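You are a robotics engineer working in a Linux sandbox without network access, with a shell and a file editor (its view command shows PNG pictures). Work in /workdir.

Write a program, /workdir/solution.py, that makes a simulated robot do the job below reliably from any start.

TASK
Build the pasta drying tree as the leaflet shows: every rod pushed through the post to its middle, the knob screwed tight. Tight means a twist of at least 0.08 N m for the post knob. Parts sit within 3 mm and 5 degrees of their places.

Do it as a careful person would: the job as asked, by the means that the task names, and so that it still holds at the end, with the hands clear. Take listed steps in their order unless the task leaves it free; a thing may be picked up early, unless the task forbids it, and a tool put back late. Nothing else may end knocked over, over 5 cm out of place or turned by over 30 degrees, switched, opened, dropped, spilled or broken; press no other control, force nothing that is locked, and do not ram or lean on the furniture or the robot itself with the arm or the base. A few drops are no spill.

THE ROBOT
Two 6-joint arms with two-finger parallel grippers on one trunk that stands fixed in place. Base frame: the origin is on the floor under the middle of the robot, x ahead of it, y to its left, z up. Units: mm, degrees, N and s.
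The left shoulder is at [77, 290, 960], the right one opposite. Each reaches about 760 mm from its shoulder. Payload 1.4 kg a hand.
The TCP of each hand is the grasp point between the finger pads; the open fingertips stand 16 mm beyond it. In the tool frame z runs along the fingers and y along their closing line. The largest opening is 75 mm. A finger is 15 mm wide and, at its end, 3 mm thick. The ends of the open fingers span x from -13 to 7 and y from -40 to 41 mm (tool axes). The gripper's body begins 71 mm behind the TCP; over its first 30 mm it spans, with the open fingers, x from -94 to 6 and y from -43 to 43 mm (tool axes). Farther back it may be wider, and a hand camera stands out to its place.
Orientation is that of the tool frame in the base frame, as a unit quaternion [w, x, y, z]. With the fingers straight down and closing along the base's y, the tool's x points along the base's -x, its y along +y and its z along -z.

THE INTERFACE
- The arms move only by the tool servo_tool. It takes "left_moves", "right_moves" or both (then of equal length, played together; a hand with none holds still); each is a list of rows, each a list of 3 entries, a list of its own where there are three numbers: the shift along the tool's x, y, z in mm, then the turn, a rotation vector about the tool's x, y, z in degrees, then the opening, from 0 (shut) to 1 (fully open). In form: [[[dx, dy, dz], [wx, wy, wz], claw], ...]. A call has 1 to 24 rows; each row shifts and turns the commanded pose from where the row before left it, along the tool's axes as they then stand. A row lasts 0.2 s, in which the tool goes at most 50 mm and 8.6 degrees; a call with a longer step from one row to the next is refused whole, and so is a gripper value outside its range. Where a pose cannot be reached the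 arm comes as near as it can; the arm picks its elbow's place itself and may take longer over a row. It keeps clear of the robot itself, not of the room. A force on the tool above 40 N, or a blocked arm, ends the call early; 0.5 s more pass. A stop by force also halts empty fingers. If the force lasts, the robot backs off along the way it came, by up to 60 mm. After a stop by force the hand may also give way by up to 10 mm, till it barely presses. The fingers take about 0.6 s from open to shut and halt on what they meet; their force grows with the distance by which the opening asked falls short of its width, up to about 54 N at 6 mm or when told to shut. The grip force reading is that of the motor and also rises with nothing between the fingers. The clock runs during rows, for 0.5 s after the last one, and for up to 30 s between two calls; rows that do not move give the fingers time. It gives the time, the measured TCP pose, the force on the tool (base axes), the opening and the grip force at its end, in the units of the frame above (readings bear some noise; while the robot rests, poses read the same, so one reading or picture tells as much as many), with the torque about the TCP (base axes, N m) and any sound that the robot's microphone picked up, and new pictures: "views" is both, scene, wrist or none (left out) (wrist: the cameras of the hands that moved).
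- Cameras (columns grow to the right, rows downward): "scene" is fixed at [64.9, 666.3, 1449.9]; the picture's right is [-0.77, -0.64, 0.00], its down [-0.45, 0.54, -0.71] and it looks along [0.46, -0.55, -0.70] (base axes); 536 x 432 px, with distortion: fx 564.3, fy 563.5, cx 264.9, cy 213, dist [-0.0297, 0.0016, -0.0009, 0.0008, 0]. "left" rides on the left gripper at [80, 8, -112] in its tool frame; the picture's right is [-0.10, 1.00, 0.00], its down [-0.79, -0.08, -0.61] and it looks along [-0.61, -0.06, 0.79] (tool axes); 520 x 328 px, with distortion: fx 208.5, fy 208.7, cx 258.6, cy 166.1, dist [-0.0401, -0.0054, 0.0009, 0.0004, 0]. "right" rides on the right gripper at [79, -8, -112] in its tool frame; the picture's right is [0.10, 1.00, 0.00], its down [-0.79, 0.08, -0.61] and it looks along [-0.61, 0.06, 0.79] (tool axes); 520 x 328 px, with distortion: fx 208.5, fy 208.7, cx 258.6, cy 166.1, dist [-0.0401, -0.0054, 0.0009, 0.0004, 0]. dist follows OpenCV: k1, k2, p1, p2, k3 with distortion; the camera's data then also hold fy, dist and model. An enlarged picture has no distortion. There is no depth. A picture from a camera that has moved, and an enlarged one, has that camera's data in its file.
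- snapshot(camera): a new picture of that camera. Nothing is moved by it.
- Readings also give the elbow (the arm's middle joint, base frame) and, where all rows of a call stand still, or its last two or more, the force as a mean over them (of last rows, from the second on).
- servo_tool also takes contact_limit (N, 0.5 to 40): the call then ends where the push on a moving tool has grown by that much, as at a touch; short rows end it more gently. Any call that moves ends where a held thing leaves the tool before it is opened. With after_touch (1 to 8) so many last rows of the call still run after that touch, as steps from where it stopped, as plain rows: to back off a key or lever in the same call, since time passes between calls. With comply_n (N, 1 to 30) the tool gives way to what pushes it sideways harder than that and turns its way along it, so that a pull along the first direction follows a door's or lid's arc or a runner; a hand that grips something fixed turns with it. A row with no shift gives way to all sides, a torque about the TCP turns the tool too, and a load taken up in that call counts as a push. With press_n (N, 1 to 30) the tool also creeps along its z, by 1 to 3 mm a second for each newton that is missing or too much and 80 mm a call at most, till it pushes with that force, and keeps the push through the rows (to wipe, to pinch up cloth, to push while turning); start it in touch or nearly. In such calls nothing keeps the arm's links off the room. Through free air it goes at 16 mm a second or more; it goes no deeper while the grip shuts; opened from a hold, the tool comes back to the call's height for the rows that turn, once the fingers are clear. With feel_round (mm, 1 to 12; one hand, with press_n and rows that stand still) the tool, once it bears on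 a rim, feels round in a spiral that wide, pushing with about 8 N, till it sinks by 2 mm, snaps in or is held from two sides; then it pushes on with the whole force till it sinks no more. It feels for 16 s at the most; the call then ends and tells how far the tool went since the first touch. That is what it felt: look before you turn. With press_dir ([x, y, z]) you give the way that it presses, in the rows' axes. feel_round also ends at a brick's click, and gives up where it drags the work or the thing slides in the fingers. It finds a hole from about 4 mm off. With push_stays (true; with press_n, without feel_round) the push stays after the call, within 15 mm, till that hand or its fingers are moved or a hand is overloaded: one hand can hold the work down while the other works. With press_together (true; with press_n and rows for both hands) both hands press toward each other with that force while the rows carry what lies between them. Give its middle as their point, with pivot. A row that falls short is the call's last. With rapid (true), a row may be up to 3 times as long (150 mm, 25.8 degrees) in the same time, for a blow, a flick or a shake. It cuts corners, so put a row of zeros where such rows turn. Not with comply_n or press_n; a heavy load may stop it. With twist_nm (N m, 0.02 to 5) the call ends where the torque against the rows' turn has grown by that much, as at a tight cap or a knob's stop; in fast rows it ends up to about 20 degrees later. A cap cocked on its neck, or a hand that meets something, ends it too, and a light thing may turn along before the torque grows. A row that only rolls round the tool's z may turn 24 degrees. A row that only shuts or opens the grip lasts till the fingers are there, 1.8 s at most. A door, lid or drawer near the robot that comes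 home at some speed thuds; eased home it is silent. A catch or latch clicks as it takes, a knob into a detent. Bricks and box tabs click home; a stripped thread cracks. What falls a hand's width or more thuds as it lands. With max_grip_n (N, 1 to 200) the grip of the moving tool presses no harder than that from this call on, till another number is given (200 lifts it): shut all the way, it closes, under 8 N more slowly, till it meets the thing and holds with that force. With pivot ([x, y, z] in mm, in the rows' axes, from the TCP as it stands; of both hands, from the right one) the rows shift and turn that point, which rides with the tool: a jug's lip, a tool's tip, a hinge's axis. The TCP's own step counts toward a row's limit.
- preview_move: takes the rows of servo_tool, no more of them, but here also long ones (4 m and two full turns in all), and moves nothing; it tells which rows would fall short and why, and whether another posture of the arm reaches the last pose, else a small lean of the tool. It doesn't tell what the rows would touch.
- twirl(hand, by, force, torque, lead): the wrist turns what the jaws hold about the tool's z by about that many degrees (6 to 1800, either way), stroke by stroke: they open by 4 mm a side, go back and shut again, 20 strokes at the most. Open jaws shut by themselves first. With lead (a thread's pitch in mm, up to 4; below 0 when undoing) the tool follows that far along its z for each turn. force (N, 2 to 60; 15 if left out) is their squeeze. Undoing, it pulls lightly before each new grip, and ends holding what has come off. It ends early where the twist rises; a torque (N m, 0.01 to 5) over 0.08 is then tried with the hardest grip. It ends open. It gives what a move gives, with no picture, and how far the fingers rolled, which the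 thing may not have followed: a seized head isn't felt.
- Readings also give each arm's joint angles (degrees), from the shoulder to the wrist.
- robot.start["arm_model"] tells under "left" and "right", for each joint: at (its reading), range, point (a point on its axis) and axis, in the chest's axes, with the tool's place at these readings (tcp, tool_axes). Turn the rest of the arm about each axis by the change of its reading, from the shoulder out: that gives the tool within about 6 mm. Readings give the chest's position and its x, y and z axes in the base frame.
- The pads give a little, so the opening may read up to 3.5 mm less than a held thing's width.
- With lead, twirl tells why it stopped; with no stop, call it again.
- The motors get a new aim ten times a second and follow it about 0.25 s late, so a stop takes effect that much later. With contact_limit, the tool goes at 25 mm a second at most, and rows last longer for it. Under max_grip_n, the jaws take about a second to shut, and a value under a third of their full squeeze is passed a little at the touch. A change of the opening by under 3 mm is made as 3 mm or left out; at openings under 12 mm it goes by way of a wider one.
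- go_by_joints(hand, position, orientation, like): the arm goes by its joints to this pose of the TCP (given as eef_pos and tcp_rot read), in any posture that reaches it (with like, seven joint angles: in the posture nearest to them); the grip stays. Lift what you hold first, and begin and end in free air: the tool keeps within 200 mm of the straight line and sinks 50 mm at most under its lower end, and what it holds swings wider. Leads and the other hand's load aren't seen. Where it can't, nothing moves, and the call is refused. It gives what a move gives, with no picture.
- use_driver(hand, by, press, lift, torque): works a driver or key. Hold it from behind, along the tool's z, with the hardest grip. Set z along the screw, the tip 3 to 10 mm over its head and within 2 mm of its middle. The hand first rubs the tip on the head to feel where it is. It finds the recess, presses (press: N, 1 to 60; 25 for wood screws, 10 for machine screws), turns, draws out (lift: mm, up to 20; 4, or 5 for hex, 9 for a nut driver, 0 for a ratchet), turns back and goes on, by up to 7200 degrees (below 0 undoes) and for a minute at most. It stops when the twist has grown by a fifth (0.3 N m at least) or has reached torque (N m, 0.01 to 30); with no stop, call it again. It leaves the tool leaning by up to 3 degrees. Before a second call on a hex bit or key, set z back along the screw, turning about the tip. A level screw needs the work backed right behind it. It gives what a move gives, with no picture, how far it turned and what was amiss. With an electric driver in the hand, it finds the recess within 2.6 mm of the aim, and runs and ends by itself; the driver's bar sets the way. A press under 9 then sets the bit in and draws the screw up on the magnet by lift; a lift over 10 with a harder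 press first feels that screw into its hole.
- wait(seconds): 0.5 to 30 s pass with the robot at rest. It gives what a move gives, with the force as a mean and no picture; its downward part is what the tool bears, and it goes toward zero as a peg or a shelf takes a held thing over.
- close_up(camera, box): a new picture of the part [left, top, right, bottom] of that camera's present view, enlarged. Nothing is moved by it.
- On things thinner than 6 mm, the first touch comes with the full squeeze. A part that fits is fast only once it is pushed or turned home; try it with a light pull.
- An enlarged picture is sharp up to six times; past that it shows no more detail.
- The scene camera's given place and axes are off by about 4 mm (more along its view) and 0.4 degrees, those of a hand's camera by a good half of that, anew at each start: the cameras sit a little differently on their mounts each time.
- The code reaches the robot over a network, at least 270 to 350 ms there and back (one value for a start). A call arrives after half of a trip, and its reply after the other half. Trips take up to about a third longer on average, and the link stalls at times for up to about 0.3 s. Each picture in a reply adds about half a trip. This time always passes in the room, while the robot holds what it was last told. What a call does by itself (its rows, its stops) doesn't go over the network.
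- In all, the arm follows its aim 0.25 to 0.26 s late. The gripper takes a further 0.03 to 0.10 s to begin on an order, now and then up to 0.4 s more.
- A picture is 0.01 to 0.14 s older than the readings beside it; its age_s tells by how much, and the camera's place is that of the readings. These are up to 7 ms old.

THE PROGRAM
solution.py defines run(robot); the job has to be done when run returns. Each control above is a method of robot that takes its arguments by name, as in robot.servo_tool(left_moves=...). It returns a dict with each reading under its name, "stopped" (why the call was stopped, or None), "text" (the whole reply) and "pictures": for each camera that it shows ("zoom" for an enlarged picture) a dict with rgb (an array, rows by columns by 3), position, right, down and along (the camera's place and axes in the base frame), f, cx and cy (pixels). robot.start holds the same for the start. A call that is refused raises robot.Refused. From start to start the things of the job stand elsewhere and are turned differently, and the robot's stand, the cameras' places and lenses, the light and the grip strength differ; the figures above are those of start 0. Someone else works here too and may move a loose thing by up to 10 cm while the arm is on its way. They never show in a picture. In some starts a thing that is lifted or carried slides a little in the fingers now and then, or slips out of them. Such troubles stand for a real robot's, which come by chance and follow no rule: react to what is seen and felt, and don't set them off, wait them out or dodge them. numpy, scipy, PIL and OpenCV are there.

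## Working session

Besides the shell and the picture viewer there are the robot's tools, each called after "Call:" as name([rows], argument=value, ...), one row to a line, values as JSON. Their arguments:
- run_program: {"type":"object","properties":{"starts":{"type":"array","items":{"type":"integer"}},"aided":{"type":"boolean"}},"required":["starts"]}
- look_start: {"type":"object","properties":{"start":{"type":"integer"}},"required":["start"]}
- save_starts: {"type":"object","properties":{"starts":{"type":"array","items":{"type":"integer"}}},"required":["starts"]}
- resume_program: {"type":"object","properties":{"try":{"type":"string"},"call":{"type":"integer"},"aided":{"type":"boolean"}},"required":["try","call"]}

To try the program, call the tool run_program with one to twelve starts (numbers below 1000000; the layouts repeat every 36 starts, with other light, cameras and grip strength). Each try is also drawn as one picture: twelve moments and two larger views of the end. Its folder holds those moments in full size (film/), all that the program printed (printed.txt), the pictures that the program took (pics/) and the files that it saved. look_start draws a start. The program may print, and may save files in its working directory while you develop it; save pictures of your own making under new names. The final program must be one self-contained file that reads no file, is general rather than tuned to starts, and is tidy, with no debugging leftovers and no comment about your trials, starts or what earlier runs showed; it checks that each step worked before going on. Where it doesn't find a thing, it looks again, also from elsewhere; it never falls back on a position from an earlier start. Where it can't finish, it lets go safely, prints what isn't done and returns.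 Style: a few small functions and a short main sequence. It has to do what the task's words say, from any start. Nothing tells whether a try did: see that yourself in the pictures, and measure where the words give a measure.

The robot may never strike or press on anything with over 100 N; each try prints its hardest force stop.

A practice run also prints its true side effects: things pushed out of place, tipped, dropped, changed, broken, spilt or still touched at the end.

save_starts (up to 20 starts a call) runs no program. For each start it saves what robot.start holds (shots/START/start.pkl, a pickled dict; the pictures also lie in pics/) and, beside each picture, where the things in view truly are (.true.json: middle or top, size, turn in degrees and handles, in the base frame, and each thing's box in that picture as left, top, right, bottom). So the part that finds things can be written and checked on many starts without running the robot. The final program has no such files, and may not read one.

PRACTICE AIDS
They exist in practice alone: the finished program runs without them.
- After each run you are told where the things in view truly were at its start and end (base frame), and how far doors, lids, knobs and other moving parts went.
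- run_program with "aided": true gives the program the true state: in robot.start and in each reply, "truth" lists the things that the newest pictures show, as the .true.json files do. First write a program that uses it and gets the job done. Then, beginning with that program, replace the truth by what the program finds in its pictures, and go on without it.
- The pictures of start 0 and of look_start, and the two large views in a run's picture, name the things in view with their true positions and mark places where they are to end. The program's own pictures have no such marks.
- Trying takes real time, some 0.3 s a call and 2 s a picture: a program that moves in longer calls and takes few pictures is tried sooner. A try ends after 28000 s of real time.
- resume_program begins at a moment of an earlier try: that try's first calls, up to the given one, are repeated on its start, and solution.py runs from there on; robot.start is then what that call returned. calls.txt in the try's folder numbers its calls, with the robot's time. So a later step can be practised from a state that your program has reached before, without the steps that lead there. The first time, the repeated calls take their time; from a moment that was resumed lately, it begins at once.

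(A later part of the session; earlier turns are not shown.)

```bash
cd /workdir; cat src/m6_hands.py
```

```text
# ---------------------------------------------------------------- picking and placing

# A goal lists the poses that a held part has to go through: where it is wanted, a free one before that, and more.
Plan = collections.namedtuple("Plan", "merit arm grasp goal pose", defaults=[None] * 4)


def best_of(plans):
    return max(plans, key=lambda plan: plan.merit, default=Plan(-99))


def alike(cell, part, pose):
    """The poses in which a part looks the same as in this one."""
    if part in cell.rods:
        return [frame(pose[:3, 3], -Z, end * pose[:3, 2]) for end in (1, -1)]
    return [pose @ turn(Z, a) for a in range(0, 360, 15 if part is cell.knob else 180)]


def goals_over(cell, part, place):
    """The goals for a part that is to be lowered onto a place."""
    return [[pose, lifted(pose, 47)] for pose in alike(cell, part, place)]


def uses_of(cell, part, grasps, goals):
    """For each arm and grasp that can serve one of the goals, the plan that does so best."""
    def plan(arm, grasp, goal):
        tools = [pose @ grasp for pose in goal]
        clear = [backed(tool, CLEAR) for tool in tools[:2]]
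        merit = cell.merit(arm, tools + clear, obstacles, part.opening)
        if merit > 0:
            load = carried(inv(grasp), part.balls)
            merit = min(merit, cell.merit(arm, [tools[1], clear[1]], obstacles, part.opening, load))
        return Plan(merit, arm, grasp, goal)

    obstacles = cell.things(part)
    holds = [(part.on, inv(part.lies))] if isinstance(part.on, Arm) else itertools.product(cell.arms, grasps)
    uses = [best_of(plan(arm, grasp, goal) for goal in goals) for arm, grasp in holds]
    return [use for use in uses if use.merit > 0]


def best_pick(cell, part, place, uses):
    """The one of these uses for which the part is best picked up at a place."""
    if isinstance(part.on, Arm):
        return best_of(uses)
    obstacles, plans = cell.things(part), []
    for use, pose in itertools.product(uses, alike(cell, part, place)):
        tool = pose @ use.grasp
        ease = cell.merit(use.arm, [tool, backed(tool, 60), lifted(tool, 50)], obstacles, part.opening)
        plans.append(use._replace(merit=.9 * min(ease, use.merit) + .1 * max(ease, use.merit), pose=pose))
    return best_of(plans)


def pickable(cell, part, grasps):
    """The grasps with which one of the hands can take a part where it lies."""
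    return [g for g in grasps if best_pick(cell, part, part.pose, [Plan(99, arm, g) for arm in cell.arms]).merit > 0]


def gripping(arm):
    return -5 < arm.width - arm.holds.width < 3


def check_grip(arm):
    if not gripping(arm):
        raise Trouble(f"the {arm.holds.name} is not in the hand")


def pick(cell, part, plan):
    def tool():
        pose = part.pose @ plan.grasp
        tips = apply(pose, grid((-10, 5), (-part.opening / 2, part.opening / 2), [16]))
        return lifted(pose, max(0, BOARD_Z + 1.5 - tips[:, 2].min()))

    arm = plan.arm
    part.put(plan.pose)
    cell.park(arm.partner)
    arm.opening = part.opening
    cell.travel(arm, backed(tool(), 60))
    observe(cell, [arm.look()], part)
    arm.glide(backed(tool(), 24))
    observe(cell, [arm.look()], part)
    arm.glide(tool(), step=5)
    arm.settle(tool(), 2)
    arm.set_fingers(0, max_grip_n=part.grip)
    astray = untwist(inv(arm.tool) @ part.pose @ plan.grasp) * [1, 0, 1, 0, 1, 0]     # the fingers centre it
    part.put(arm.tool @ twist(astray) @ inv(plan.grasp), arm)
    check_grip(arm)
    arm.way_out = lifted(arm.tool, 50)
    arm.glide(lifted(arm.tool, 15), arm.way_out, step=8)
    check_grip(arm)
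    observe(cell, [arm.look()], part)


def let_go(arm, on=None):
    part = arm.holds
    part.put(part.pose, on)
    arm.set_fingers(part.opening)


def put_down(cell, part, place):
    arm = part.on
    cell.travel(arm, lifted(place, 45) @ inv(part.lies))
    observe(cell, [arm.look()], part)
    arm.glide(lifted(place, 12) @ inv(part.lies), lifted(place, -3) @ inv(part.lies), step=4)
    check_grip(arm)
    let_go(arm)
    part.put(shift((part.pose - place)[:3, 3] * [1, 1, 0]) @ place)
    arm.glide(backed(arm.tool, CLEAR))
    observe(cell, [arm.look()], part)


def free_places(cell, part, keep_clear):
    """Places on the board where a part would lie clear of the other things, each with the room round it."""
    obstacles = np.vstack([cell.things(part), keep_clear])
    for x, y, yaw, spin in cell.random.uniform((-150, -170, -180, -45), (100, 250, 180, 45), (3000, 4)):
        place = cell.board @ shift(x, y, 0) @ turn(Z, yaw) @ part.resting
        if part is cell.post:
            place = place @ turn(Z, heading(part.pose[2, :2]) + spin)
        balls = carried(place, part.balls)
        x, y, _ = apply(inv(cell.board), balls[:, :3]).T
        if -152 < x.min() and x.max() < 104 and -175 < y.min() and y.max() < 255:
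            if (room := gap(balls, obstacles)) > 18:
                yield place, room


def set_aside(cell, part, keep_clear, uses=()):
    """Lays a part down elsewhere, if possible where it can be picked up for one of the uses."""
    held = isinstance(part.on, Arm)
    with supposing(part, part.pose):
        places = [(min(20, best_pick(cell, part, place, uses).merit) + min(room, 60) / 4, place)
                  for place, room in itertools.islice(free_places(cell, part, keep_clear), 60)]
    grasps, plans = pickable(cell, part, part.grasps), []
    for worth, place in sorted(places, key=lambda option: -option[0]):
        goals = goals_over(cell, part, place)[:None if held else 1]
        plan = best_pick(cell, part, part.pose, uses_of(cell, part, grasps, goals))
        if plan.merit > 0:
            plans.append(plan._replace(merit=min(plan.merit, 20) + worth))
        if len(plans) == 8:
            break
    if not plans:
        raise Trouble(f"the {part.name} cannot be moved")
    if not held:
        pick(cell, part, best_of(plans))
    put_down(cell, part, best_of(plans).goal[0])


@contextlib.contextmanager
def supposing(part, pose):
    """Lets a part count as lying there, or nowhere, for the sake of a plan."""
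    lies, on = part.lies, part.on
    part.lies, part.on = pose, None
    yield
    part.lies, part.on = lies, on


def round_the_tree(cell):
    return np.array([[*cell.site[:3, 3], 130]])


def fetch(cell, part, grasps, goals):
    """Takes a part so that it can be brought to one of the goals, and gives that goal."""
    for arm in cell.arms:
        if arm.holds and arm.holds is not part:
            set_aside(cell, arm.holds, round_the_tree(cell))
    for _ in range(4):
        plan = best_pick(cell, part, part.pose, uses_of(cell, part, grasps, goals))
        log('fetch', part.name, plan.arm and plan.arm.name, round(plan.merit, 1), plan.arm and untwist(plan.grasp)) #dev
        if plan.merit > 0:
            if not isinstance(part.on, Arm):
                pick(cell, part, plan)
            return plan.goal
        if part is not cell.knob and not part.on:
            with supposing(cell.knob, None):
                plan = best_pick(cell, part, part.pose, uses_of(cell, part, grasps, goals))
        if plan.merit > 0:
            hand = plan.arm.balls(plan.arm.ik(plan.pose @ plan.grasp))
            set_aside(cell, cell.knob, np.vstack([round_the_tree(cell), hand]))
        else:
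            with supposing(part, part.pose):
                uses = uses_of(cell, part, grasps, goals)
            set_aside(cell, part, round_the_tree(cell) if part is cell.knob else NOTHING, uses)
    raise Trouble(f"the {part.name} cannot be brought to its place")


# ---------------------------------------------------------------- fitting parts together

class Joint:
    """A held part whose nose has to go into a mouth on another part; both have their z along that way."""

    def __init__(self, cell, part, nose, base, goal, depth):
        self.cell, self.part, self.nose, self.base, self.goal, self.depth = cell, part, nose, base, goal, depth
        self.arm, self.eye = part.on, part.on.partner
        self.mouth_on_base = inv(base.pose) @ backed(goal[0] @ nose, depth)

    @property
    def mouth(self):
        return self.base.pose @ self.mouth_on_base

    @property
    def error(self):
        return untwist(inv(self.mouth) @ self.part.pose @ self.nose)

    def tool_at(self, depth, lean=np.eye(4)):
        return self.mouth @ lean @ shift(0, 0, depth) @ inv(self.part.lies @ self.nose)

    def station_eye(self, ways):
        """Takes the other hand's camera to where it sees the mouth from one of these directions."""
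        watch(self.cell, self.arm, [pose @ inv(self.part.lies) for pose in self.goal], self.part.opening,
              apply(self.mouth, [0, 0, -8]), ways, carried(self.goal[0], self.part.balls))

    def see(self, guesses=()):
        check_grip(self.arm)
        views = [self.arm.look(), self.eye.look(), self.eye.look(round_about(self.mouth[:3, 3], 45))]
        observe(self.cell, views, self.base, self.part, guesses=guesses)
        log('   joint', self.error, self.arm.force) #dev

    def line_up(self, gap, tolerance, lean=np.eye(4)):
        """Brings the nose squarely before the mouth."""
        arm = self.arm
        run_up = arm.run_up(self.tool_at(-gap - 12, lean), self.tool_at(-gap, lean))
        lags = [untwist(inv(arm.tool) @ arm.wanted)]
        for k in range(14):
            arm.close_in(self.tool_at(-gap, lean) @ twist(np.mean(lags[-3:], 0)), run_up)
            lags.append(untwist(inv(arm.tool) @ arm.wanted))
            log('   by readings', self.error) #dev
            if norm(self.error[:2]) < tolerance + .05 * k:
                self.see()
                if norm(self.error[:2]) < tolerance + .05 * k:
                    return
        raise Trouble(f"the {self.part.name} cannot be lined up")

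    def seat(self, play):
        """Feels the way into the mouth, which takes hold after some play, and presses the part home lightly."""
        arm, way, stalls = self.arm, self.mouth[:3, 2], 0
        arm.glide(shift(way * (play + 7 - self.error[2])) @ arm.wanted, step=2)
        self.see()
        before = play + .5
        while self.error[2] < self.depth - 1.2:
            depth, entered = self.error[2], self.error[2] > play + 2
            if depth > before + 1.5:
                wriggle = [self.tool_at(min(depth + 8, self.depth + 1), turn(Z, a)) for a in (0, 1.5, -1.5, 0)]
            elif (stalls := stalls + 1) > 3:
                raise Trouble(f"the {self.part.name} does not go in")
            else:
                arm.press = (self.part.lies @ self.nose)[:3, 3], (2.5 if entered else 1.2) * way
                wriggle = [self.tool_at(depth + 3, shift(stalls * ray) @ turn(Z, 2.5 * ray[0]))
                           for ray in [0 * Z, *circle(6), 0 * Z]]
            arm.glide(*wriggle, step=2 if arm.press else 4)
            arm.press, before = None, depth
            self.see()
        arm.glide(self.tool_at(self.depth + 2), step=2)


def slot_in(cell, part, grasps, base, home, nose, depth, play=0):
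    """Fetches a part and lowers it into its place on the base; gives the pose in which it then sits."""
    goal = fetch(cell, part, grasps, goals_over(cell, part, base.pose @ home))
    joint = Joint(cell, part, shift(0, 0, nose) @ turn(X, 180), base, goal, depth)
    cell.travel(joint.arm, joint.tool_at(-22))
    own_sight = level((joint.mouth - joint.arm.tool @ joint.arm.camera)[:3, 3])
    corners = [(base.pose @ turn(Z, a))[:3, 0] for a in (45, 135, 225, 315)]
    joint.station_eye([corner + .6 * Z for corner in corners if abs(corner @ own_sight) < .85])
    joint.see()
    joint.line_up(2, .8)
    joint.seat(play)
    let_go(joint.arm, base)
    part.put(joint.mouth @ shift(0, 0, joint.error[2]) @ inv(joint.nose), base)
    joint.arm.glide(backed(joint.arm.tool, CLEAR))
    observe(cell, [joint.arm.look(), joint.eye.look()], base, part)
    log('   seated', joint.error) #dev
    if abs(joint.error[2] - depth) > 2:
        raise Trouble(f"the {part.name} does not sit in its place")
    return joint.mouth @ shift(0, 0, depth) @ inv(joint.nose)
```

```bash
cd /workdir; cat src/m7_steps.py
```

```text
# ---------------------------------------------------------------- the feet and the post

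POST_GRASPS = POST["grasps"][:90]       # those from which the hand's camera sees the tenon


def choose_site(cell):
    """Picks the place for the lower foot at which the post is easiest to stand on the feet."""
    def ease(site):
        with supposing(cell.lower, site), supposing(cell.cross, site @ turn(Z, 90)), supposing(cell.knob, None):
            uses = uses_of(cell, post, grasps, goals_over(cell, post, lifted(site, 12)))
            return best_pick(cell, post, post.pose, uses).merit - abs(site[1, 3]) / 25

    post, (x, y) = cell.post, cell.board[:2, 3]
    with supposing(cell.lower, None), supposing(cell.cross, None), supposing(cell.knob, None):
        grasps = pickable(cell, post, POST_GRASPS)
    cell.site = max((shift(np.clip(400, x - 70, x - 5), np.clip(left, y - 30, y + 140), BOARD_Z + 12) @ turn(Z, yaw)
                     for left, yaw in grid((0, 45), range(-84, 90, 12))), key=ease)
    log('site', untwist(cell.site), ease(cell.site)) #dev


def lay_lower_foot(cell):
    lower, site = cell.lower, cell.site
    if gap(carried(cell.knob.pose, cell.knob.balls), round_the_tree(cell)) < 8:
        set_aside(cell, cell.knob, round_the_tree(cell))
    if gap(carried(cell.cross.pose, cell.cross.balls), carried(site, lower.balls)) < 16:
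        set_aside(cell, cell.cross, carried(site, lower.balls))
    for _ in range(3):
        astray = [untwist(inv(pose) @ lower.pose) * [1, 1, 1, 1, 1, 2] for pose in alike(cell, lower, site)]
        if not lower.on and norm(astray, axis=1).min() < 18:
            return
        put_down(cell, lower, fetch(cell, lower, lower.grasps, goals_over(cell, lower, site))[0])
    raise Trouble("the lower foot does not stay in its place")


def mount_cross_foot(cell):
    lay_lower_foot(cell)
    cell.feet.put(slot_in(cell, cell.cross, cell.cross.grasps[:4], cell.lower, turn(Z, 90), -12, 24, play=12))
    cell.parts[:2] = [cell.feet]


def stand_post(cell):
    cell.post.put(slot_in(cell, cell.post, POST_GRASPS, cell.feet, shift(0, 0, 12) @ turn(Z, 90), -TENON, TENON))
    cell.feet.put(cell.feet.pose, cell.post)


# ---------------------------------------------------------------- turning the tree

PITCH = 42      # of a hand at the top of the post


def on_axis(cell, height, azimuth):
    return hand_pose(apply(cell.post.pose, [0, 0, height]), azimuth, PITCH)


def see_tree(cell, views, *more, turns=()):
    """Measures the post together with its top rods, which show how it is turned."""
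    post, rods = cell.post, sorted((rod for rod in cell.rods if rod.on is cell.post), key=lambda rod: rod.lies[2, 3])
    before = post.pose
    observe(cell, views, post, *rods[-2:], *more, guesses=[{post: before @ turn(Z, a)} for a in turns])
    return wrap(heading(post.pose[:3, 0]) - heading(before[:3, 0]))


def reach_top(cell, height, sweep, opening):
    """Puts open fingers round the top of the tree so that they can swing so far; gives the arm and its azimuth."""
    def merit(arm, azimuth):
        poses = [backed(on_axis(cell, height, azimuth + a), d) for a, d in grid((0, sweep, sweep / 2), (0, CLEAR))]
        return cell.merit(arm, poses, cell.things(cell.post, cell.knob), opening)

    worth, arm, azimuth = max(((merit(arm, a), arm, a) for arm in cell.arms for a in range(-100, 101, 5)),
                              key=lambda option: option[0])
    log('reach_top', arm.name, azimuth, sweep, round(worth, 1)) #dev
    if worth < 0:
        raise Trouble("the top of the post is out of reach")
    cell.park(arm.partner)
    arm.opening = opening
    cell.travel(arm, backed(on_axis(cell, height, azimuth), CLEAR))
    see_tree(cell, [arm.look()])
    arm.glide(on_axis(cell, height, azimuth), step=6)
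    arm.settle(on_axis(cell, height, azimuth), 1.5)
    return arm, azimuth


def turn_tree(cell, angle):
    post, count = cell.post, int(abs(angle) / 61) + 1
    for _ in range(count):
        arm, azimuth = reach_top(cell, POST_TOP - 9, angle / count, post.opening)
        arm.set_fingers(0, max_grip_n=30)
        arm.glide(on_axis(cell, POST_TOP - 9, azimuth + angle / count), step=12)
        post.lies = post.lies @ turn(Z, angle / count)
        arm.set_fingers(post.opening)
        arm.glide(backed(arm.tool, CLEAR))
        see_tree(cell, [arm.look()], turns=-np.sign(angle) * np.array([6, 12]))


# ---------------------------------------------------------------- the rods

LEAN = 3        # how far the post gives way in its socket
THREADED = 36   # how deep a rod goes before it is gripped anew


def leaned(pose, way, angle):
    """The post tipped over the rim of its shoulder."""
    edge = frame(pose[:3, 3], way, Z) @ shift(POST_R, 0, 0)
    return edge @ turn(Y, angle) @ inv(edge) @ pose


def rod_goals(bore):
    first = THREADED - POST_R - ROD_END
    return [[bore @ turn(X, end) @ shift(0, 0, z) @ turn(Z, roll) for z in (first, first - 65, first - 130)]
            for end, roll in grid((0, 180), (-70, -60, -50, -40, 40, 50, 60, 70))]


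def choose_rod(cell, hole):
    """A rod, and the turn of the tree, that suit this hole."""
    post, standing = cell.post, cell.post.lies
    rods = [arm.holds for arm in cell.arms if arm.holds in cell.rods]
    loose = sorted((rod for rod in cell.rods if rod.on is None), key=lambda rod: norm((rod.pose - standing)[:2, 3]))
    rods = rods or [rod for side in (1, -1) for rod in [r for r in loose if side * (r.pose - standing)[1, 3] > 0][:1]]
    options = []
    for angle in [0] if rods[0].on else sorted(range(-84, 91, 6), key=abs):
        post.lies = standing @ turn(Z, angle)
        uses = uses_of(cell, rods[0], rods[0].grasps, rod_goals(post.pose @ hole))
        options += [(best_pick(cell, rod, rod.pose, uses).merit - 5 * (angle != 0) - abs(angle) / 12, angle, rod)
                    for rod in rods]
    post.lies = standing
    log('choose', [(round(o[0]), o[1]) for o in options if o[0] > -20]) #dev
    return max(options, key=lambda option: option[0])[1:]


def watch_hole(cell, arm, grasp, threaded):
    """Takes the other hand's camera to where it sees a threaded rod beside the post."""
    way, sight = level(threaded[:3, 2]), (threaded @ grasp)[:3, 2]
    beyond = level(sight - (sight @ way) * way)
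    watch(cell, arm, [backed(threaded, z) @ grasp for z in (0, 65, 130)], ROD["opening"],
          apply(threaded, [0, 0, ROD_END - THREADED - 8]), [.8 * Z + .6 * beyond + k * way for k in (-.2, .3)],
          carried(threaded, chain([0, 0, -200], [0, 0, 285], 12)))


def thread_rod(cell, hole):
    """Brings a rod so far into the hole that it stays there."""
    post = cell.post
    angle, rod = choose_rod(cell, hole)
    if angle:
        turn_tree(cell, angle)
    goal = fetch(cell, rod, rod.grasps, rod_goals(post.pose @ hole))
    joint = Joint(cell, rod, shift(0, 0, ROD_END), post, goal, THREADED)
    arm, way = joint.arm, level(goal[0][:3, 2])
    dip = turn(joint.mouth[:3, :3].T @ np.cross(Z, way), LEAN)
    cell.travel(arm, backed(joint.tool_at(-22, dip), CLEAR))
    arm.glide(backed(joint.tool_at(30, dip), CLEAR))
    watch_hole(cell, arm, inv(rod.lies), goal[0])
    joint.see()
    arm.way_out = joint.tool_at(-22, dip)
    arm.glide(backed(joint.tool_at(-22, dip), CLEAR), arm.way_out)
    joint.line_up(3, .8, dip)
    upright, half, given = (leaned(post.pose, way, LEAN * k / 2) for k in range(3))
    arm.glide(shift(way * (8 - joint.error[2])) @ arm.wanted, step=2)
    joint.see([{post: half}, {post: given}])
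    if joint.error[2] < 3:
        raise Trouble("the rod missed its hole")
    for _ in range(3):
        if joint.error[2] < THREADED - 8:
            post.lies = given
            arm.glide(joint.tool_at(THREADED), step=2)
            with contextlib.suppress(Missing):
                joint.see([{post: upright}, {post: half}, {post: shift(20 * way) @ given}])
    depth = joint.error[2]
    if depth < 15:
        raise Trouble("the rod does not go in")
    arm.glide(upright @ inv(post.pose) @ arm.wanted, step=2)
    let_go(arm)
    post.put(upright)
    rod.put(joint.mouth @ shift(0, 0, depth - ROD_END), post)
    return rod


class Slide:
    """A rod in its hole, the hand that moves it, and the other hand's camera beside them."""

    def __init__(self, cell, rod, hole):
        self.cell, self.rod, self.post = cell, rod, cell.post
        self.arm, self.first_grasp = rod.last_hold
        self.grasp = shift(0, 0, -130) @ self.first_grasp
        self.bore = frame(hole[:3, 3], rod.lies[:3, 0], hole[:3, 2] * (hole[:3, 2] @ rod.lies[:3, 2]))

    @property
    def offset(self):
        return (inv(self.bore) @ self.rod.lies)[2, 3]

    def come_back(self):
        threaded = self.post.pose @ self.bore @ shift(0, 0, THREADED - POST_R - ROD_END)
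        self.arm.opening = self.rod.opening
        self.cell.park(self.arm.partner)
        self.cell.travel(self.arm, backed(self.rod.pose @ self.grasp, CLEAR))
        watch_hole(self.cell, self.arm, self.first_grasp, threaded)

    def see(self, guesses=()):
        eye, middle = self.arm.partner, (self.post.pose @ self.bore)[:3, 3]
        views = [self.arm.look(), eye.look(), eye.look(round_about(middle, 50))]
        doubt = observe(self.cell, views, self.post, self.rod, guesses=guesses)[2]
        log('   offset', round(self.offset, 1), '+- %.2f' % doubt, 'lean', round(np.degrees(self.post.pose[:3, 2] @ level(self.rod.pose[:3, 2])), 1), true_offset(self.rod, self.post)) #dev
        return doubt

    def stroke(self, upright, held, length):
        """Moves the hand along the rod and tips it as the post gives way, or else the rod would bind."""
        arm, post, height = self.arm, self.post, self.bore[2, 3]
        way = np.sign(length) * level(self.rod.pose[:3, 2])
        lean = min(LEAN, np.degrees((post.pose - upright)[:3, 2] @ way))
        give = min(abs(length), np.radians(LEAN - lean) * height)
        given = leaned(upright, way, lean + np.degrees(give / height))
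        tool = given @ self.bore @ shift(0, 0, self.offset) @ held
        tool = shift(way * (give - (tool - arm.wanted)[:3, 3] @ way)) @ tool
        along = np.sign(length) * (given @ self.bore)[:3, 2]
        before, start = self.rod.pose, arm.tool
        arm.glide(tool, shift(along * (abs(length) - give)) @ tool, step=4)
        moved_to = shift((arm.tool - start)[:3, 3]) @ before
        guesses = [{post: pose, self.rod: self.bore @ shift(0, 0, (inv(pose @ self.bore) @ moved_to)[2, 3])}
                   for pose in (given, post.pose, upright, shift(10 * way) @ given)]
        post.lies, self.rod.lies = guesses[0].values()
        self.see(guesses[1:])

    def push(self):
        """Grips the rod lightly, brings it toward its middle and lets go."""
        arm, rod, post = self.arm, self.rod, self.post
        arm.glide(rod.pose @ self.grasp, step=10)
        self.see()
        arm.settle(rod.pose @ self.grasp, 1)
        arm.set_fingers(0, max_grip_n=6)
        upright, held, sign = post.pose, inv(rod.pose) @ arm.wanted, -np.sign(self.offset)
        try:
            for _ in range(14):
                left = -sign * self.offset
                if left > 1:
                    self.stroke(upright, held, sign * min(40, max(.7 * left, left - 10)))
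        finally:
            arm.set_fingers(rod.opening)
            post.lies = upright

    def centre(self):
        for k in range(6):
            doubt = self.see([{self.rod: self.rod.lies @ shift(0, 0, d)} for d in (-16, -8, 8, 16)])
            if abs(self.offset) + doubt < 1.7 + .1 * k:
                return self.arm.glide(backed(self.arm.tool, CLEAR))
            self.push()
        raise Trouble("the rod is not at its middle")


def fit_rod(cell, hole):
    threaded = [rod for rod in cell.rods if rod.on is cell.post and abs((rod.lies - hole)[2, 3]) < 10]
    slide = Slide(cell, threaded[0] if threaded else thread_rod(cell, hole), hole)
    if threaded:
        slide.come_back()
    slide.centre()


# ---------------------------------------------------------------- the knob

STUD = 12       # how far it stands out of the post
STROKE = 60


def set_knob(cell):
    knob, post = cell.knob, cell.post
    top = shift(apply(post.pose, [0, 0, POST_TOP]))
    goals = [[top @ shift(0, 0, z) @ turn(Z, azimuth + a) for z, a in ((0, 0), (STUD + 24, 0), (5, -40))]
             for azimuth in range(-60, 91, 10)]
    goal = fetch(cell, knob, knob.grasps[:1], goals)
    goal[0] = post.pose @ shift(0, 0, POST_TOP) @ turn(Z, heading((inv(post.pose) @ goal[0])[:3, 0]))
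    joint = Joint(cell, knob, turn(X, 180), post, goal, STUD)
    arm = joint.arm
    cell.travel(arm, joint.tool_at(-22))
    joint.station_eye([level((turn(Z, a) @ arm.tool)[:3, 2]) for a in (70, -70)])
    joint.see()
    joint.line_up(2, .7)
    arm.glide(lifted(arm.wanted, -10), step=2)
    joint.see()
    if joint.error[2] < 3:
        raise Trouble("the knob missed the stud")
    arm.press = knob.lies[:3, 3], -1.5 * Z
    arm.glide(joint.tool_at(joint.error[2] + 1, turn(Z, 40)), step=20)
    arm.press = None
    let_go(arm, post)
    arm.glide(backed(arm.tool, CLEAR))


def tighten_knob(cell):
    """Turns the knob until it is down and takes the whole tree along."""
    knob, post = cell.knob, cell.post
    height = knob.lies[2, 3] + 24
    arm, azimuth = reach_top(cell, height, -STROKE, knob.opening)

    def stroke(grip, press):
        height = knob.lies[2, 3] + 24
        arm.glide(on_axis(cell, height, azimuth), step=30)
        arm.set_fingers(0, max_grip_n=grip)
        arm.press = np.zeros(3), -press * Z
        arm.glide(on_axis(cell, height, azimuth - STROKE), step=30 if grip < 10 else 15)
        arm.press = None
        arm.set_fingers(knob.width + 13)

    def turned():
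        views = [arm.look(), arm.look(round_about(knob.pose[:3, 3], 45))]
        angle = see_tree(cell, views, knob, turns=range(-135, 0, 15))
        log('   knob', round(knob.lies[2, 3] - POST_TOP, 2), 'tree turned', round(angle, 1)) #dev
        return angle < -12

    for _ in range(30):
        stroke(8, 0)
        stroke(8, 0)
        if turned() or knob.lies[2, 3] < POST_TOP + .2:
            stroke(20, 5)
            if turned() and knob.lies[2, 3] < POST_TOP + 1.5:
                arm.glide(backed(arm.tool, CLEAR))
                return
    raise Trouble("the knob does not get tight")


def fit_knob(cell):
    if cell.knob.on is not cell.post:
        set_knob(cell)
    tighten_knob(cell)


# ---------------------------------------------------------------- the job

STEPS = [("find the parts", survey), ("choose the site", choose_site), ("lay the lower foot", lay_lower_foot),
         ("mount the cross foot", mount_cross_foot), ("stand the post", stand_post),
         *[(f"fit rod {k + 1}", functools.partial(fit_rod, hole=hole)) for k, hole in enumerate(HOLES)],
         ("screw the knob tight", fit_knob)]


def back_off(cell, arm):
    """Takes a hand out of where it may touch something, and notes if it has lost its load."""
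    arm.press = None
    if arm.holds and not gripping(arm):
        arm.holds.put(None)
    if arm.holds:
        if arm.way_out is not None:
            arm.glide(arm.way_out, step=4)
        return
    if arm.opening == 0:
        arm.set_fingers(min(FULL_OPEN, arm.width + 19))
    if cell.clearance(arm, arm.q, cell.things())[0] < 15:
        arm.glide(backed(arm.tool, CLEAR), step=8)


def find_tree(cell):
    """Finds the tree anew by its feet."""
    feet, post = cell.feet, cell.post
    before, stands = feet.pose, inv(feet.lies)
    try:
        find(cell, [feet], [arm.look() for arm in cell.arms])
        angle = heading((inv(feet.pose) @ before)[:3, 0])
        before = feet.pose @ turn(Z, angle - wrap(angle, 90))
    finally:
        post.put(before @ stands)
        feet.put(before, post)


def recover(cell, trouble):
    """Takes both hands out of harm's way, and looks for whatever has gone astray."""
    for arm in cell.arms:
        with contextlib.suppress(Trouble, cell.robot.Refused):
            back_off(cell, arm)
    if isinstance(trouble, Missing) and trouble.part.on is None:
        if cell.feet.on is trouble.part:
            find_tree(cell)
        else:
            trouble.part.put(None)
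    if cell.site is not None and (lost := [part for part in cell.parts if part.lies is None]):
        find(cell, lost, [arm.look() for arm in cell.arms])


def attempt(cell, step):
    """Tries a step several times, and tells whether it worked."""
    trouble = None
    for _ in range(8):
        try:
            if trouble:
                recover(cell, trouble)
            step(cell)
            return True
        except (Trouble, cell.robot.Refused) as error:
            trouble = error
            print(trouble)
            log('TROUBLE', trouble, where()) #dev
    return False


def withdraw(cell):
    """Lays down whatever is still held and takes the hands clear."""
    for arm in cell.arms:
        with contextlib.suppress(Trouble, cell.robot.Refused):
            if arm.holds:
                set_aside(cell, arm.holds, NOTHING)
            cell.park(arm)


def run(robot):
    cell = Cell(robot)
    steps = list(STEPS)
    while steps and attempt(cell, steps[0][1]):
        steps.pop(0)
    withdraw(cell)
    print("Not done: " + ", ".join(name for name, _ in steps) if steps else "The tree is built.")
```

```bash
cd /workdir; cat src/m2_vision.py; cat dev/harness.py; cat dev/dry.py
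```

```text
# ---------------------------------------------------------------- pictures

class View:
    """A picture, its camera's pose, and soft maps of the colours that matter."""

    def __init__(self, picture, pose, balance, zoom=1):
        self.pose, self.zoom = pose, zoom
        self.focal = np.array([picture["f"], picture.get("fy", picture["f"])])
        self.centre = np.array([picture["cx"], picture["cy"]])
        self.dist = picture.get("dist", np.zeros(5))
        self.size = np.array(picture["rgb"].shape[1::-1])
        rgb = cv2.GaussianBlur(np.float32(picture["rgb"] * balance), (0, 0), .7) + 3
        robot = cv2.morphologyEx(np.float32(classes(rgb)[..., 3]), cv2.MORPH_OPEN, np.ones((5, 5)))
        self.layers = np.dstack([rgb, robot])

    def pixel(self, local):
        """Pixels of points given in the camera's frame."""
        x, y = (local[..., i] / np.maximum(local[..., 2], 1e-3) for i in (0, 1))
        k1, k2, p1, p2 = self.dist[:4]
        r = np.minimum(x * x + y * y, 3.2)
        g = 1 + k1 * r + k2 * r * r
        return np.stack([x * g + 2 * p1 * x * y + p2 * (r + 2 * x * x),
                         y * g + p1 * (r + 2 * y * y) + 2 * p2 * x * y], -1) * self.focal + self.centre

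    def project(self, points):
        return self.pixel(apply(inv(self.pose), points))

    def shows(self, uv):
        return ((uv > 2) & (uv < self.size - 3)).all(-1)

    def box(self, points):
        """The part of the picture, in its own proportions, that holds these points."""
        uv = np.clip(self.project(points), 0, self.size)
        half = self.size * np.clip((np.ptp(uv, axis=0) / self.size).max() + .04, 1 / 6, .98) / 2
        middle = np.clip((uv.min(0) + uv.max(0)) / 2, half, self.size - half)
        return np.r_[middle - half, middle + half].round(1).tolist()

    def without(self, balls):
        """The same view with these balls painted over, as if the robot hid them."""
        view, local = copy.copy(self), apply(inv(self.pose), balls[:, :3])
        view.layers, ahead = self.layers.copy(), local[:, 2] > .5 * norm(local, axis=1)
        radii = balls[ahead, 3] * self.focal[0] / local[ahead, 2] + 1.5
        for uv, radius in zip(self.pixel(local[ahead]).round().astype(int), radii):
            cv2.circle(view.layers, uv.tolist(), int(radius), (40, 40, 40, 1), -1)
        return view

    def sample(self, uv):
        flat = np.float32(np.clip(uv, -9, 999)).reshape(len(uv), -1, 2)
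        return cv2.remap(self.layers, flat, None, cv2.INTER_LINEAR,
                         borderMode=cv2.BORDER_REPLICATE).reshape(uv.shape[:-1] + (4,))

    def colours(self, points):
        """Blue, wood and pale at these places; all zero where a place is hidden or out of view."""
        uv = self.project(points)
        return classes(self.sample(uv)[..., :3])[..., :3] * self.shows(uv)[..., None]


def camera_pose(picture):
    return frame(picture["position"], picture["right"], np.array(picture["along"]))


def classes(rgb):
    """How far each colour is that of the board, dark wood, pale wood and the robot."""
    warm, red = np.log(rgb[..., 0] / rgb[..., 2]), np.log(rgb[..., 0] / rgb[..., 1])
    blue, wood = ramp(-red, .12, .19), ramp(red, .19, .26)
    grey = (1 - blue) * ramp(-warm, -.12, -.02) * ramp(-rgb.mean(-1), -125, -105)
    return np.stack([blue, wood, ramp(warm, .12, .27) * (1 - wood), grey], -1)


def white_balance(rgb):
    """Gains that give the board, the bluest large thing in the picture, its own colour."""
    c = cv2.blur(np.float32(rgb), (5, 5)).reshape(-1, 3) + 3
    c = c[c.mean(1) > 45]
    red = np.log(c[:, 0] / c[:, 1])
    board = np.median(c[red < np.percentile(red, 1) + .06], 0)
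    return np.exp([-.24, 0, .18]) * board[1] / board


def common_shift(score, steps, normal, reach):
    """How far across itself each point of an outline moves when the whole is shifted onto the most edges."""
    ticks = np.linspace(-1.2 * reach, 1.2 * reach, 25)
    shifts = grid(ticks, ticks)
    votes = cv2.GaussianBlur(np.float32(np.minimum(score, 4)), (0, 1), max(1, reach / 8))
    index = np.clip(normal @ shifts.T - steps[0], 0, len(steps) - 1).round().astype(int)
    total = np.take_along_axis(votes, index, 1).sum(0) * np.exp(-.15 * (shifts ** 2).sum(1) / reach ** 2)
    return normal @ shifts[total.argmax()]


GAMMA_BIAS = .3    # pixels by which a blurred edge seems to lie on its dark side


def find_edges(view, outline, reach):
    """For each outline point: the likeliest edge across it, the normal, a weight, and if it shows."""
    uv = view.pixel(outline[:, :3])
    tangent = unit(view.pixel(outline[:, :3] + .1 * outline[:, 3:6]) - uv)
    normal = tangent[:, ::-1] * [-1, 1]
    steps = np.arange(-int(1.4 * reach) - 4, int(1.4 * reach) + 5.)
    across = uv[:, None] + steps[:, None] * normal[:, None]
    c = sum(view.sample(across + k * tangent[:, None]) for k in (-1.5, 0, 1.5)) / 3
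    c, grey = c[..., :3], c[..., 3]
    slope, steps = norm(c[:, 4:-2] - c[:, 2:-4], axis=2), steps[3:-3]
    warm, red, light = np.log([c[..., 0] / c[..., 2], c[..., 0] / c[..., 1], c.mean(2)])
    inner, outer = warm[:, 1:-5], warm[:, 5:-1]
    darker, paler, clear = light[:, 5:-1] - light[:, 1:-5], red[:, 5:-1] - red[:, 1:-5], 1 - grey[:, 6:]
    likely = np.choose(outline[:, 6:7].astype(int), [
        ramp(inner, -.15, .2) * ramp(inner - outer + np.abs(darker), 0, .15) * clear,
        ramp(inner, 0, .2) * ramp(np.max([inner - outer, -darker, 2 * paler], 0), 0, .2) * clear,
        ramp(darker, .1, .4) * ramp(np.maximum(inner, outer), .1, .3),
        ramp(-inner, .1, .25) * ramp(outer - inner, .1, .4),
        .5 * ramp(np.minimum(inner, outer), .2, .4),
        grey[:, :-6] * clear])
    inside = (outline[:, 7] > 0) & (outline[:, 2] > 20) & view.shows(uv)
    peak = (slope >= np.roll(slope, 1, 1)) & (slope > np.roll(slope, -1, 1))
    score = peak * np.sqrt(slope) * likely * inside[:, None]
    middle, width = (common_shift(score, steps, normal, reach)[:, None], reach / 2) if reach > 4 else (0, reach)
    score = (score * np.exp(-.5 * ((steps - middle) / width) ** 2))[:, 1:-1]
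    rows, best = np.arange(len(uv)), score.argmax(1) + 1
    a, b, c = (slope[rows, best + k] for k in (-1, 0, 1))
    offset = steps[best] + np.clip(.5 * (a - c) / np.minimum(a - 2 * b + c, -1e-6), -.5, .5)
    offset += GAMMA_BIAS * np.tanh(darker[rows, best])
    near = slice(len(steps) // 2, len(steps) // 2 + 7)
    hidden = (grey[:, near].max(1) > .7) | (light[:, near].max(1) < np.log(40))
    weight = ramp(b * likely[rows, best], 4, 20) * (score.max(1) > 0)
    return uv + offset[:, None] * normal, normal, weight, inside & ~hidden


class Fit:
    """Parameters x that lay the things of a model on the edges in some views.

    model(x) lists (pose, shape) pairs, or (pose, shape, view, ...) for what only some views show.
    x is drawn to zero with the given spread; reaches say how far edges are sought in each round.
    """

    def __init__(self, views, model, spread, reaches):
        self.x = np.zeros(len(spread))
        prior = np.diag(1 / np.square(np.maximum(spread, 1e-3)))
        for reach in reaches:
            r, weight, shows, widths, J, self.owner = self.linearise(views, model, reach)
            step = np.zeros(len(spread))
            for scale in np.geomspace(widths / (1 if reach > 3 else 2), np.maximum(.6, widths / 8), 6):
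                w = weight / (1 + ((r + J @ step) / scale) ** 2) ** 2
                self.information = J.T @ (J * w[:, None]) + prior
                step = -np.linalg.solve(self.information, J.T @ (w * r) + prior @ self.x)
            self.x = self.x + step
        self.good = (weight > .2) & (np.abs(r + J @ step) < 1.2)
        self.count, self.shows = self.good.sum(), shows | self.good
        self.share = self.count / max(1, self.shows.sum())
        self.score = self.count - .3 * self.shows.sum()
        self.poses = [thing[0] for thing in model(self.x)]

    def linearise(self, views, model, reach):
        nudged = [model(self.x + d) for d in 1e-3 * np.eye(len(self.x))]
        out = []
        for view, (k, (pose, shape, *only_in)) in itertools.product(views, enumerate(model(self.x))):
            if only_in and view not in only_in:
                continue
            poses = inv(view.pose) @ np.array([pose] + [things[k][0] for things in nudged])
            outline = seen_at(poses[0], shape)
            keep = (outline[:, 7] > 0) & (outline[:, 2] > 20) & view.shows(view.pixel(outline[:, :3]))
            outline = outline[keep] if keep.any() else outline[:1]
            pixels = np.clip(reach * view.focal[0] / np.median(outline[:, 2]), 2, 50)
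            edge, normal, weight, shows = find_edges(view, outline, pixels)
            steps, blur = poses @ inv(poses[0]), np.hypot(.95, .3 * view.zoom)
            uv = view.pixel(outline[:, :3] @ steps[:, :3, :3].transpose(0, 2, 1) + steps[:, None, :3, 3])
            r = ((uv - edge) * normal).sum(-1) * (weight > 0) / blur
            ones = np.ones(len(weight), int)
            out.append((r[0], weight, shows, ones * pixels / blur, (r[1:] - r[0]).T / 1e-3, ones * k))
        return [np.concatenate(column) for column in zip(*out)]

    def support(self, *things):
        """How many edge points of these things were found, and how many are in view."""
        mine = np.isin(self.owner, things)
        return self.good[mine].sum(), self.shows[mine].sum()


CELL = 4
MAP_X, MAP_Y = np.arange(60, 800, CELL), np.arange(-640, 640, CELL)
MAP = grid(MAP_X, MAP_Y, [0])


def plan_view(view, z):
    """The picture's colour classes as a map of the level z."""
    return view.colours((MAP + z * Z).reshape(len(MAP_X), -1, 3))


def best_matches(plan, template, extent, yaws, count=1):
    """Poses at which a template (a function of x and y) agrees best with a map, best first."""
    ticks = np.arange(-extent, extent + 1, CELL)
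    cells = grid(ticks, ticks, [0])
    scores = []
    for yaw in yaws:
        kernel = template(*apply(turn(Z, -yaw), cells).T[:2]).reshape(len(ticks), len(ticks), -1)
        scores.append(sum(cv2.filter2D(np.float32(plan[..., c]), -1, np.float32(kernel[..., c]),
                                       borderType=cv2.BORDER_CONSTANT) for c in range(plan.shape[2])))
    scores, found = np.array(scores), []
    for _ in range(count):
        k, i, j = np.unravel_index(scores.argmax(), scores.shape)
        found.append(shift(MAP_X[i], MAP_Y[j], 0) @ turn(Z, yaws[k]))
        scores[:, max(0, i - 8):i + 9, max(0, j - 8):j + 9] = -np.inf
    return found


def board_template(x, y):
    inside = (np.abs(x) < 170) & (np.abs(y) < 400)
    rim = (np.abs(x) < 200) & (np.abs(y) < 430) & ~inside
    rod = (np.abs(x) < 140) & (np.abs(y[:, None] - RACK_Y).min(1) < 7)
    return np.column_stack([inside - 2. * rim - 2. * rod, 0 * x, 2. * rim + 3. * rod - inside])


def fit_board(view, guess, reaches):
    return Fit([view], lambda x: [(guess @ twist(x), board_shape)], [30, 30, 30, 4, 4, 4], reaches)


def sight_board(view, guess=None):
    """The board's pose as this view has it, or None."""
    def guesses():
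        if guess is not None:
            yield guess
        plan = plan_view(view, BOARD_Z + 8)
        flat = shift(BOARD_Z * Z) @ best_matches(plan, board_template, 440, np.arange(-12, 13, 2))[0]
        yield from (flat @ shift(x, y, 0) for x, y in grid((0, -15, 15), (0, -20, 20)))

    fits = []
    for T in guesses():
        fits.append(fit_board(view, T, (16, 10, 6, 4, 2)))
        if fits[-1].share > .8:
            break
    best = max(fits, key=lambda fit: fit.count)
    return best if best.count > 60 and best.share > .5 else None


# ---------------------------------------------------------------- dev harness
import pickle, time, traceback, os
np.set_printoptions(precision=1, suppress=True, linewidth=220)
cv2.setNumThreads(1)
def log(*a): print('[%d]' % SPY.n, *a, file=open('log.txt', 'a'))
def where(): return ' '.join('%s:%d' % (f.name, f.lineno) for f in traceback.extract_tb(__import__('sys').exc_info()[2])[1:])
def record(*a): pickle.dump(a, open('rec.pkl', 'ab'))
class Spy:
    def __init__(s, robot, n=0):
        global SPY
        SPY = s; s.__dict__.update(r=robot, start=robot.start, first=robot.start, Refused=robot.Refused, n=n, last=robot.start, truth=[], pics=0, t0=time.time())
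        s.note(robot.start)
    def note(s, r):
        new = r.get('truth') or []
        if new:
            names = {t['name'] for t in new}
            s.truth = new + [t for t in s.truth if t['name'] not in names]
    def __getattr__(s, name):
        if name.startswith('__'): raise AttributeError(name)
        def f(**k):
            r = getattr(s.r, name)(**k); s.n += 1; s.note(r)
            for p in r.get('pictures', {}).values(): p['index'] = s.pics; s.pics += 1
            record('call', s.n, name, k, {a: b for a, b in r.items() if a != 'pictures'})
            if 'left_eef_pos' in r:
                s.last = r
                more = [l for l in r['text'].split('\n') if l.strip() and not l.startswith(('left_', 'right_', 'chest', 't:')) and 'joints allow' not in l]
                if more and name == 'servo_tool': log('   said', more)
            return r
        return f
NAMES = dict(post='drilled post', knob='post knob', rod='drying rod', **{'pair of feet': 'cross foot'})
def truth(part):
    T = [t for t in SPY.truth if t['name'] == NAMES.get(part.name, part.name)]
    if not T: return ''
    mid = apply(part.pose, [0, 0, dict(post=140, knob=19).get(part.name, 0)]) if part.known else np.zeros(3)
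    t = min(T, key=lambda t: norm(t['centre'] - mid))
    return 'true %s y%d t%d err %s' % (np.array(t['centre'], int), t['yaw'], t['tilt'], (mid - t['centre']).round(0))
def every(cell): return [cell.lower, cell.cross, cell.post, cell.knob] + cell.rods + [cell.feet]
def snap(cell):
    def ref(o): return None if o is None else o.name if isinstance(o, Arm) else every(cell).index(o)
    arms = [{k: v for k, v in a.__dict__.items() if k not in ('robot', 'wide', 'holds', 'partner')} for a in cell.arms]
    more = {k: v for k, v in cell.__dict__.items() if isinstance(v, (np.ndarray, int, float))}
    more['holds'] = [p.last_hold and (p.last_hold[0].name, p.last_hold[1]) for p in every(cell)]
    return arms, [(p.lies, ref(p.on), p.askew, p in cell.parts) for p in every(cell)], more
def unsnap(cell, state):
    arms, parts, more = state
    for a, d in zip(cell.arms, arms): a.__dict__.update(d); a.holds = None
    cell.parts = [p for p, s in zip(every(cell), parts) if s[3]]
    for p, (lies, on, p.askew, _) in zip(every(cell), parts):
        p.lies, p.on = lies, None if on is None else getattr(cell, on) if isinstance(on, str) else every(cell)[on]
        if isinstance(on, str): p.on.holds = p
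    for p, h in zip(every(cell), more.get('holds', [])): p.last_hold = h and (getattr(cell, h[0]), h[1])
    cell.__dict__.update(more)
_look = Arm.look
def look(self, at=None):
    v = _look(self, at); v.index = SPY.pics - 1; return v
Arm.look = look
_observe = observe
def observe(cell, views, *parts, guesses=()):
    ix = every(cell).index
    record('observe', SPY.n, snap(cell), [(v.index, v.arm.name, v.pose, v.q_read, v.zoom) for v in views], [ix(p) for p in parts], [{ix(p): T for p, T in g.items()} for g in guesses], SPY.truth)
    out = _observe(cell, views, *parts, guesses=guesses)
    log('     ', ' | '.join(p.name[:5] + ' ' + truth(p) for p in parts if truth(p))) if SPY.truth else 0
    return out
def true_offset(rod, post):
    R = [t for t in SPY.truth if t['name'] == 'drying rod']; P = [t for t in SPY.truth if t['name'] == 'drilled post']
    if not R or not P: return ''
    r = min(R, key=lambda t: norm(t['centre'] - rod.pose[:3, 3]))
    axis = P[0]['centre'] + post.pose[:3, 2] * (rod.lies[2, 3] - 140)
    return 'true %.1f' % ((r['centre'] - axis) @ rod.pose[:3, 2])
def noted(views, fit, start, scores):
    txt = []
    for thing, pose in fit.state.items():
        pivot = freedom(thing)[0]
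        txt.append('%s %s' % (thing.name[:5], untwist(inv(pivot) @ pose @ inv(start[thing]) @ pivot)))
    log('  obs', ' '.join(txt), ' '.join('%d/%d' % fit.support(k) for k in range(len(fit.pairs))), scores[:16])
    show('obs', views, fit.things)
def show(name, views, things=(), scale=1, cols=3):
    ims = overlay(views, things, scale)
    h = max(i.shape[0] for i in ims); w = max(i.shape[1] for i in ims); cols = min(cols, len(ims))
    out = np.zeros((h * ((len(ims) + cols - 1) // cols), w * cols, 3), np.uint8)
    for k, im in enumerate(ims): out[k // cols * h:k // cols * h + im.shape[0], k % cols * w:k % cols * w + im.shape[1]] = im
    cv2.imwrite('o%04d_%s.jpg' % (SPY.n, name), out[:, :, ::-1], [1, 88])
def checkpoint(cell, name, **extra):
    pickle.dump((SPY.n, SPY.first, snap(cell), extra), open('ck_%s.pkl' % name, 'wb'))
    log('=== checkpoint', name, 'call', SPY.n, 't', SPY.last['t'], 'real', int(time.time() - SPY.t0), 'cpu', int(time.process_time()))
def restore(robot, path):
    n, first, state, extra = pickle.load(open('/workdir/runs/' + path, 'rb'))
    spy = Spy(robot, n); spy.__dict__.update(start=first, first=first); cell = Cell(spy); unsnap(cell, state)
    record('start', first)
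    return cell, extra
def fresh(robot):
    record('start', robot.start)
    return Cell(Spy(robot))
def guarded(f):
    def run(robot):
        try: f(robot)
        except Exception: log('CRASH', traceback.format_exc())
    return run
def go(robot, resume=None, last=99):
    cell, x = restore(robot, resume) if resume else (fresh(robot), dict(step=0))
    for k, (name, step) in list(enumerate(STEPS))[x['step']:last + 1]:
        checkpoint(cell, str(k), step=k); log('=== STEP', k, name)
        if not attempt(cell, step):
            log('=== FAILED', name); print('FAILED', name); break
    else:
        checkpoint(cell, str(k + 1), step=k + 1); log('=== DONE')
    withdraw(cell)
# kinematic dry run of the planner: dry.py START...
exec(open('/workdir/dev/lib.py').read())
import time
VERB='-v' in sys.argv
def log(*a):
    if a[0]=='TROUBLE': print(a[1],[l.split(' in ')[-1] for l in a[2].split(chr(10)) if 'File' in l])
    elif VERB: print(*a)
def play(self,path,**k):
    path=np.asarray(path); cell=CELL_; 
    if self.slack(path).min()<0: print('   slack',self.name,self.slack(path).min().round(1),traceback.extract_stack(limit=3)[0].name)
    other=self.partner.bulk(); g=min(gap(self.balls(q,load=self.load),other) for q in path[::3])
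    if g<8: print('   near partner',round(g),[(f.name,f.lineno) for f in traceback.extract_stack(limit=4)[:2]],self.tool[:3,3],self.partner.tool[:3,3])
    self.goal=self.q_read=path[-1]-self.offset; STAT['rows']+=len(path); STAT['calls']+=1
Arm.play=play; Arm.confirm=lambda s:None; Arm.look=lambda s,at=None:STAT.update(pics=STAT['pics']+1)
def set_fingers(s,o,**k):
    s.opening=o; s.width=o; s.goal=s.q_read
    if o==0: s.width=min((p for p in CELL_.parts if p.known),key=lambda p:gap(carried(p.pose,p.balls),np.r_[s.tool[:3,3],0][None])).width-1
Arm.set_fingers=set_fingers
def observe(cell,views,*parts,guesses=()):
    if cell.knob in parts and cell.knob.on is cell.post:
        cell.knob.lies=shift(0,0,POST_TOP); cell.post.lies=cell.post.lies@turn(Z,-30)
    return np.zeros(6)
_seat=Joint.seat
def seat(s,play): _seat(s,play); s.arm.glide(s.tool_at(s.depth))
Joint.seat=seat
_w=watch
def watch(cell,arm,tools,o,place,wanted,k):
    _w(cell,arm,tools,o,place,wanted,k); e=arm.partner; v=(e.tool@e.camera)[:3,3]-place
    STAT['eye'].append('%d/%d'%(norm(v),np.degrees(np.arccos(max(unit(np.array(wanted,float))@unit(v))))))
_tt=turn_tree
def turn_tree(cell,angle): STAT['turns'].append(angle); _tt(cell,angle)
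_sa=set_aside
def set_aside(cell,part,*a): STAT["aside"].append(part.name); log("aside from",part.pose[:3,3],[(u.arm.name,int(u.merit)) for u in (a[1] if len(a)>1 else [])][:4]); _sa(cell,part,*a); log("  to",part.pose[:3,3])
_f=fetch
def fetch(cell,part,g,goals):
    goal=_f(cell,part,g,goals); a=part.on
    STAT['merits'].append('%s%d'%(a.name[0],uses_of(cell,part,g,[goal])[0].merit)); return goal
_r=Cell.route
def route(self,arm,goal,margin=22):
    try: return _r(self,arm,goal,margin)
    except Trouble:
        print('   q',arm.q,goal,arm.tool[:3,3],arm.fk(goal)[:3,3],'partner',arm.partner.tool[:3,3])
        for q in (arm.q,goal): print('   room',*[self.clearance(arm,q,ob,load=l) for l in (NOTHING,arm.load) for ob in (NOTHING,self.things(),arm.partner.bulk())])
        raise
Cell.route=route
for s in [int(a) for a in sys.argv[1:] if a!='-v']:
    t0=time.time(); STAT=dict(rows=0,calls=0,pics=0,turns=[],aside=[],merits=[],eye=[])
    cell=CELL_=Cell(Spy(Still(pickle.load(open(f'/workdir/shots/{s}/start.pkl','rb'))))); SPY.truth=[]
    cell.board=true_board(s); x,y=cell.board[:2,3]
    cell.post.put(cell.board @ CRADLE)
    for rod, place in zip(cell.rods, RACK): rod.put(cell.board @ place)
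    T={t['name']:t for t in start_truth(s)}
    for p,n in ((cell.lower,'lower foot'),(cell.cross,'cross foot'),(cell.knob,'post knob')):
        t=T.get(n,dict(centre=[x-100,y-100,771],yaw=0)); p.put(shift(t['centre'])@turn(Z,t['yaw'])@shift(0,0,-19*(p is cell.knob)))
    for name,step in STEPS[1:]:
        log('==',name)
        if not attempt(cell,step): print('FAILED',name); break
    withdraw(cell)
    print(s,cell.board[:2,3].round(),untwist(cell.site)[[0,1,5]].round(),int(time.time()-t0),'s',*[' '.join(map(str,STAT[k]))+' |' for k in ('turns','aside','merits','eye')],flush=True)
```

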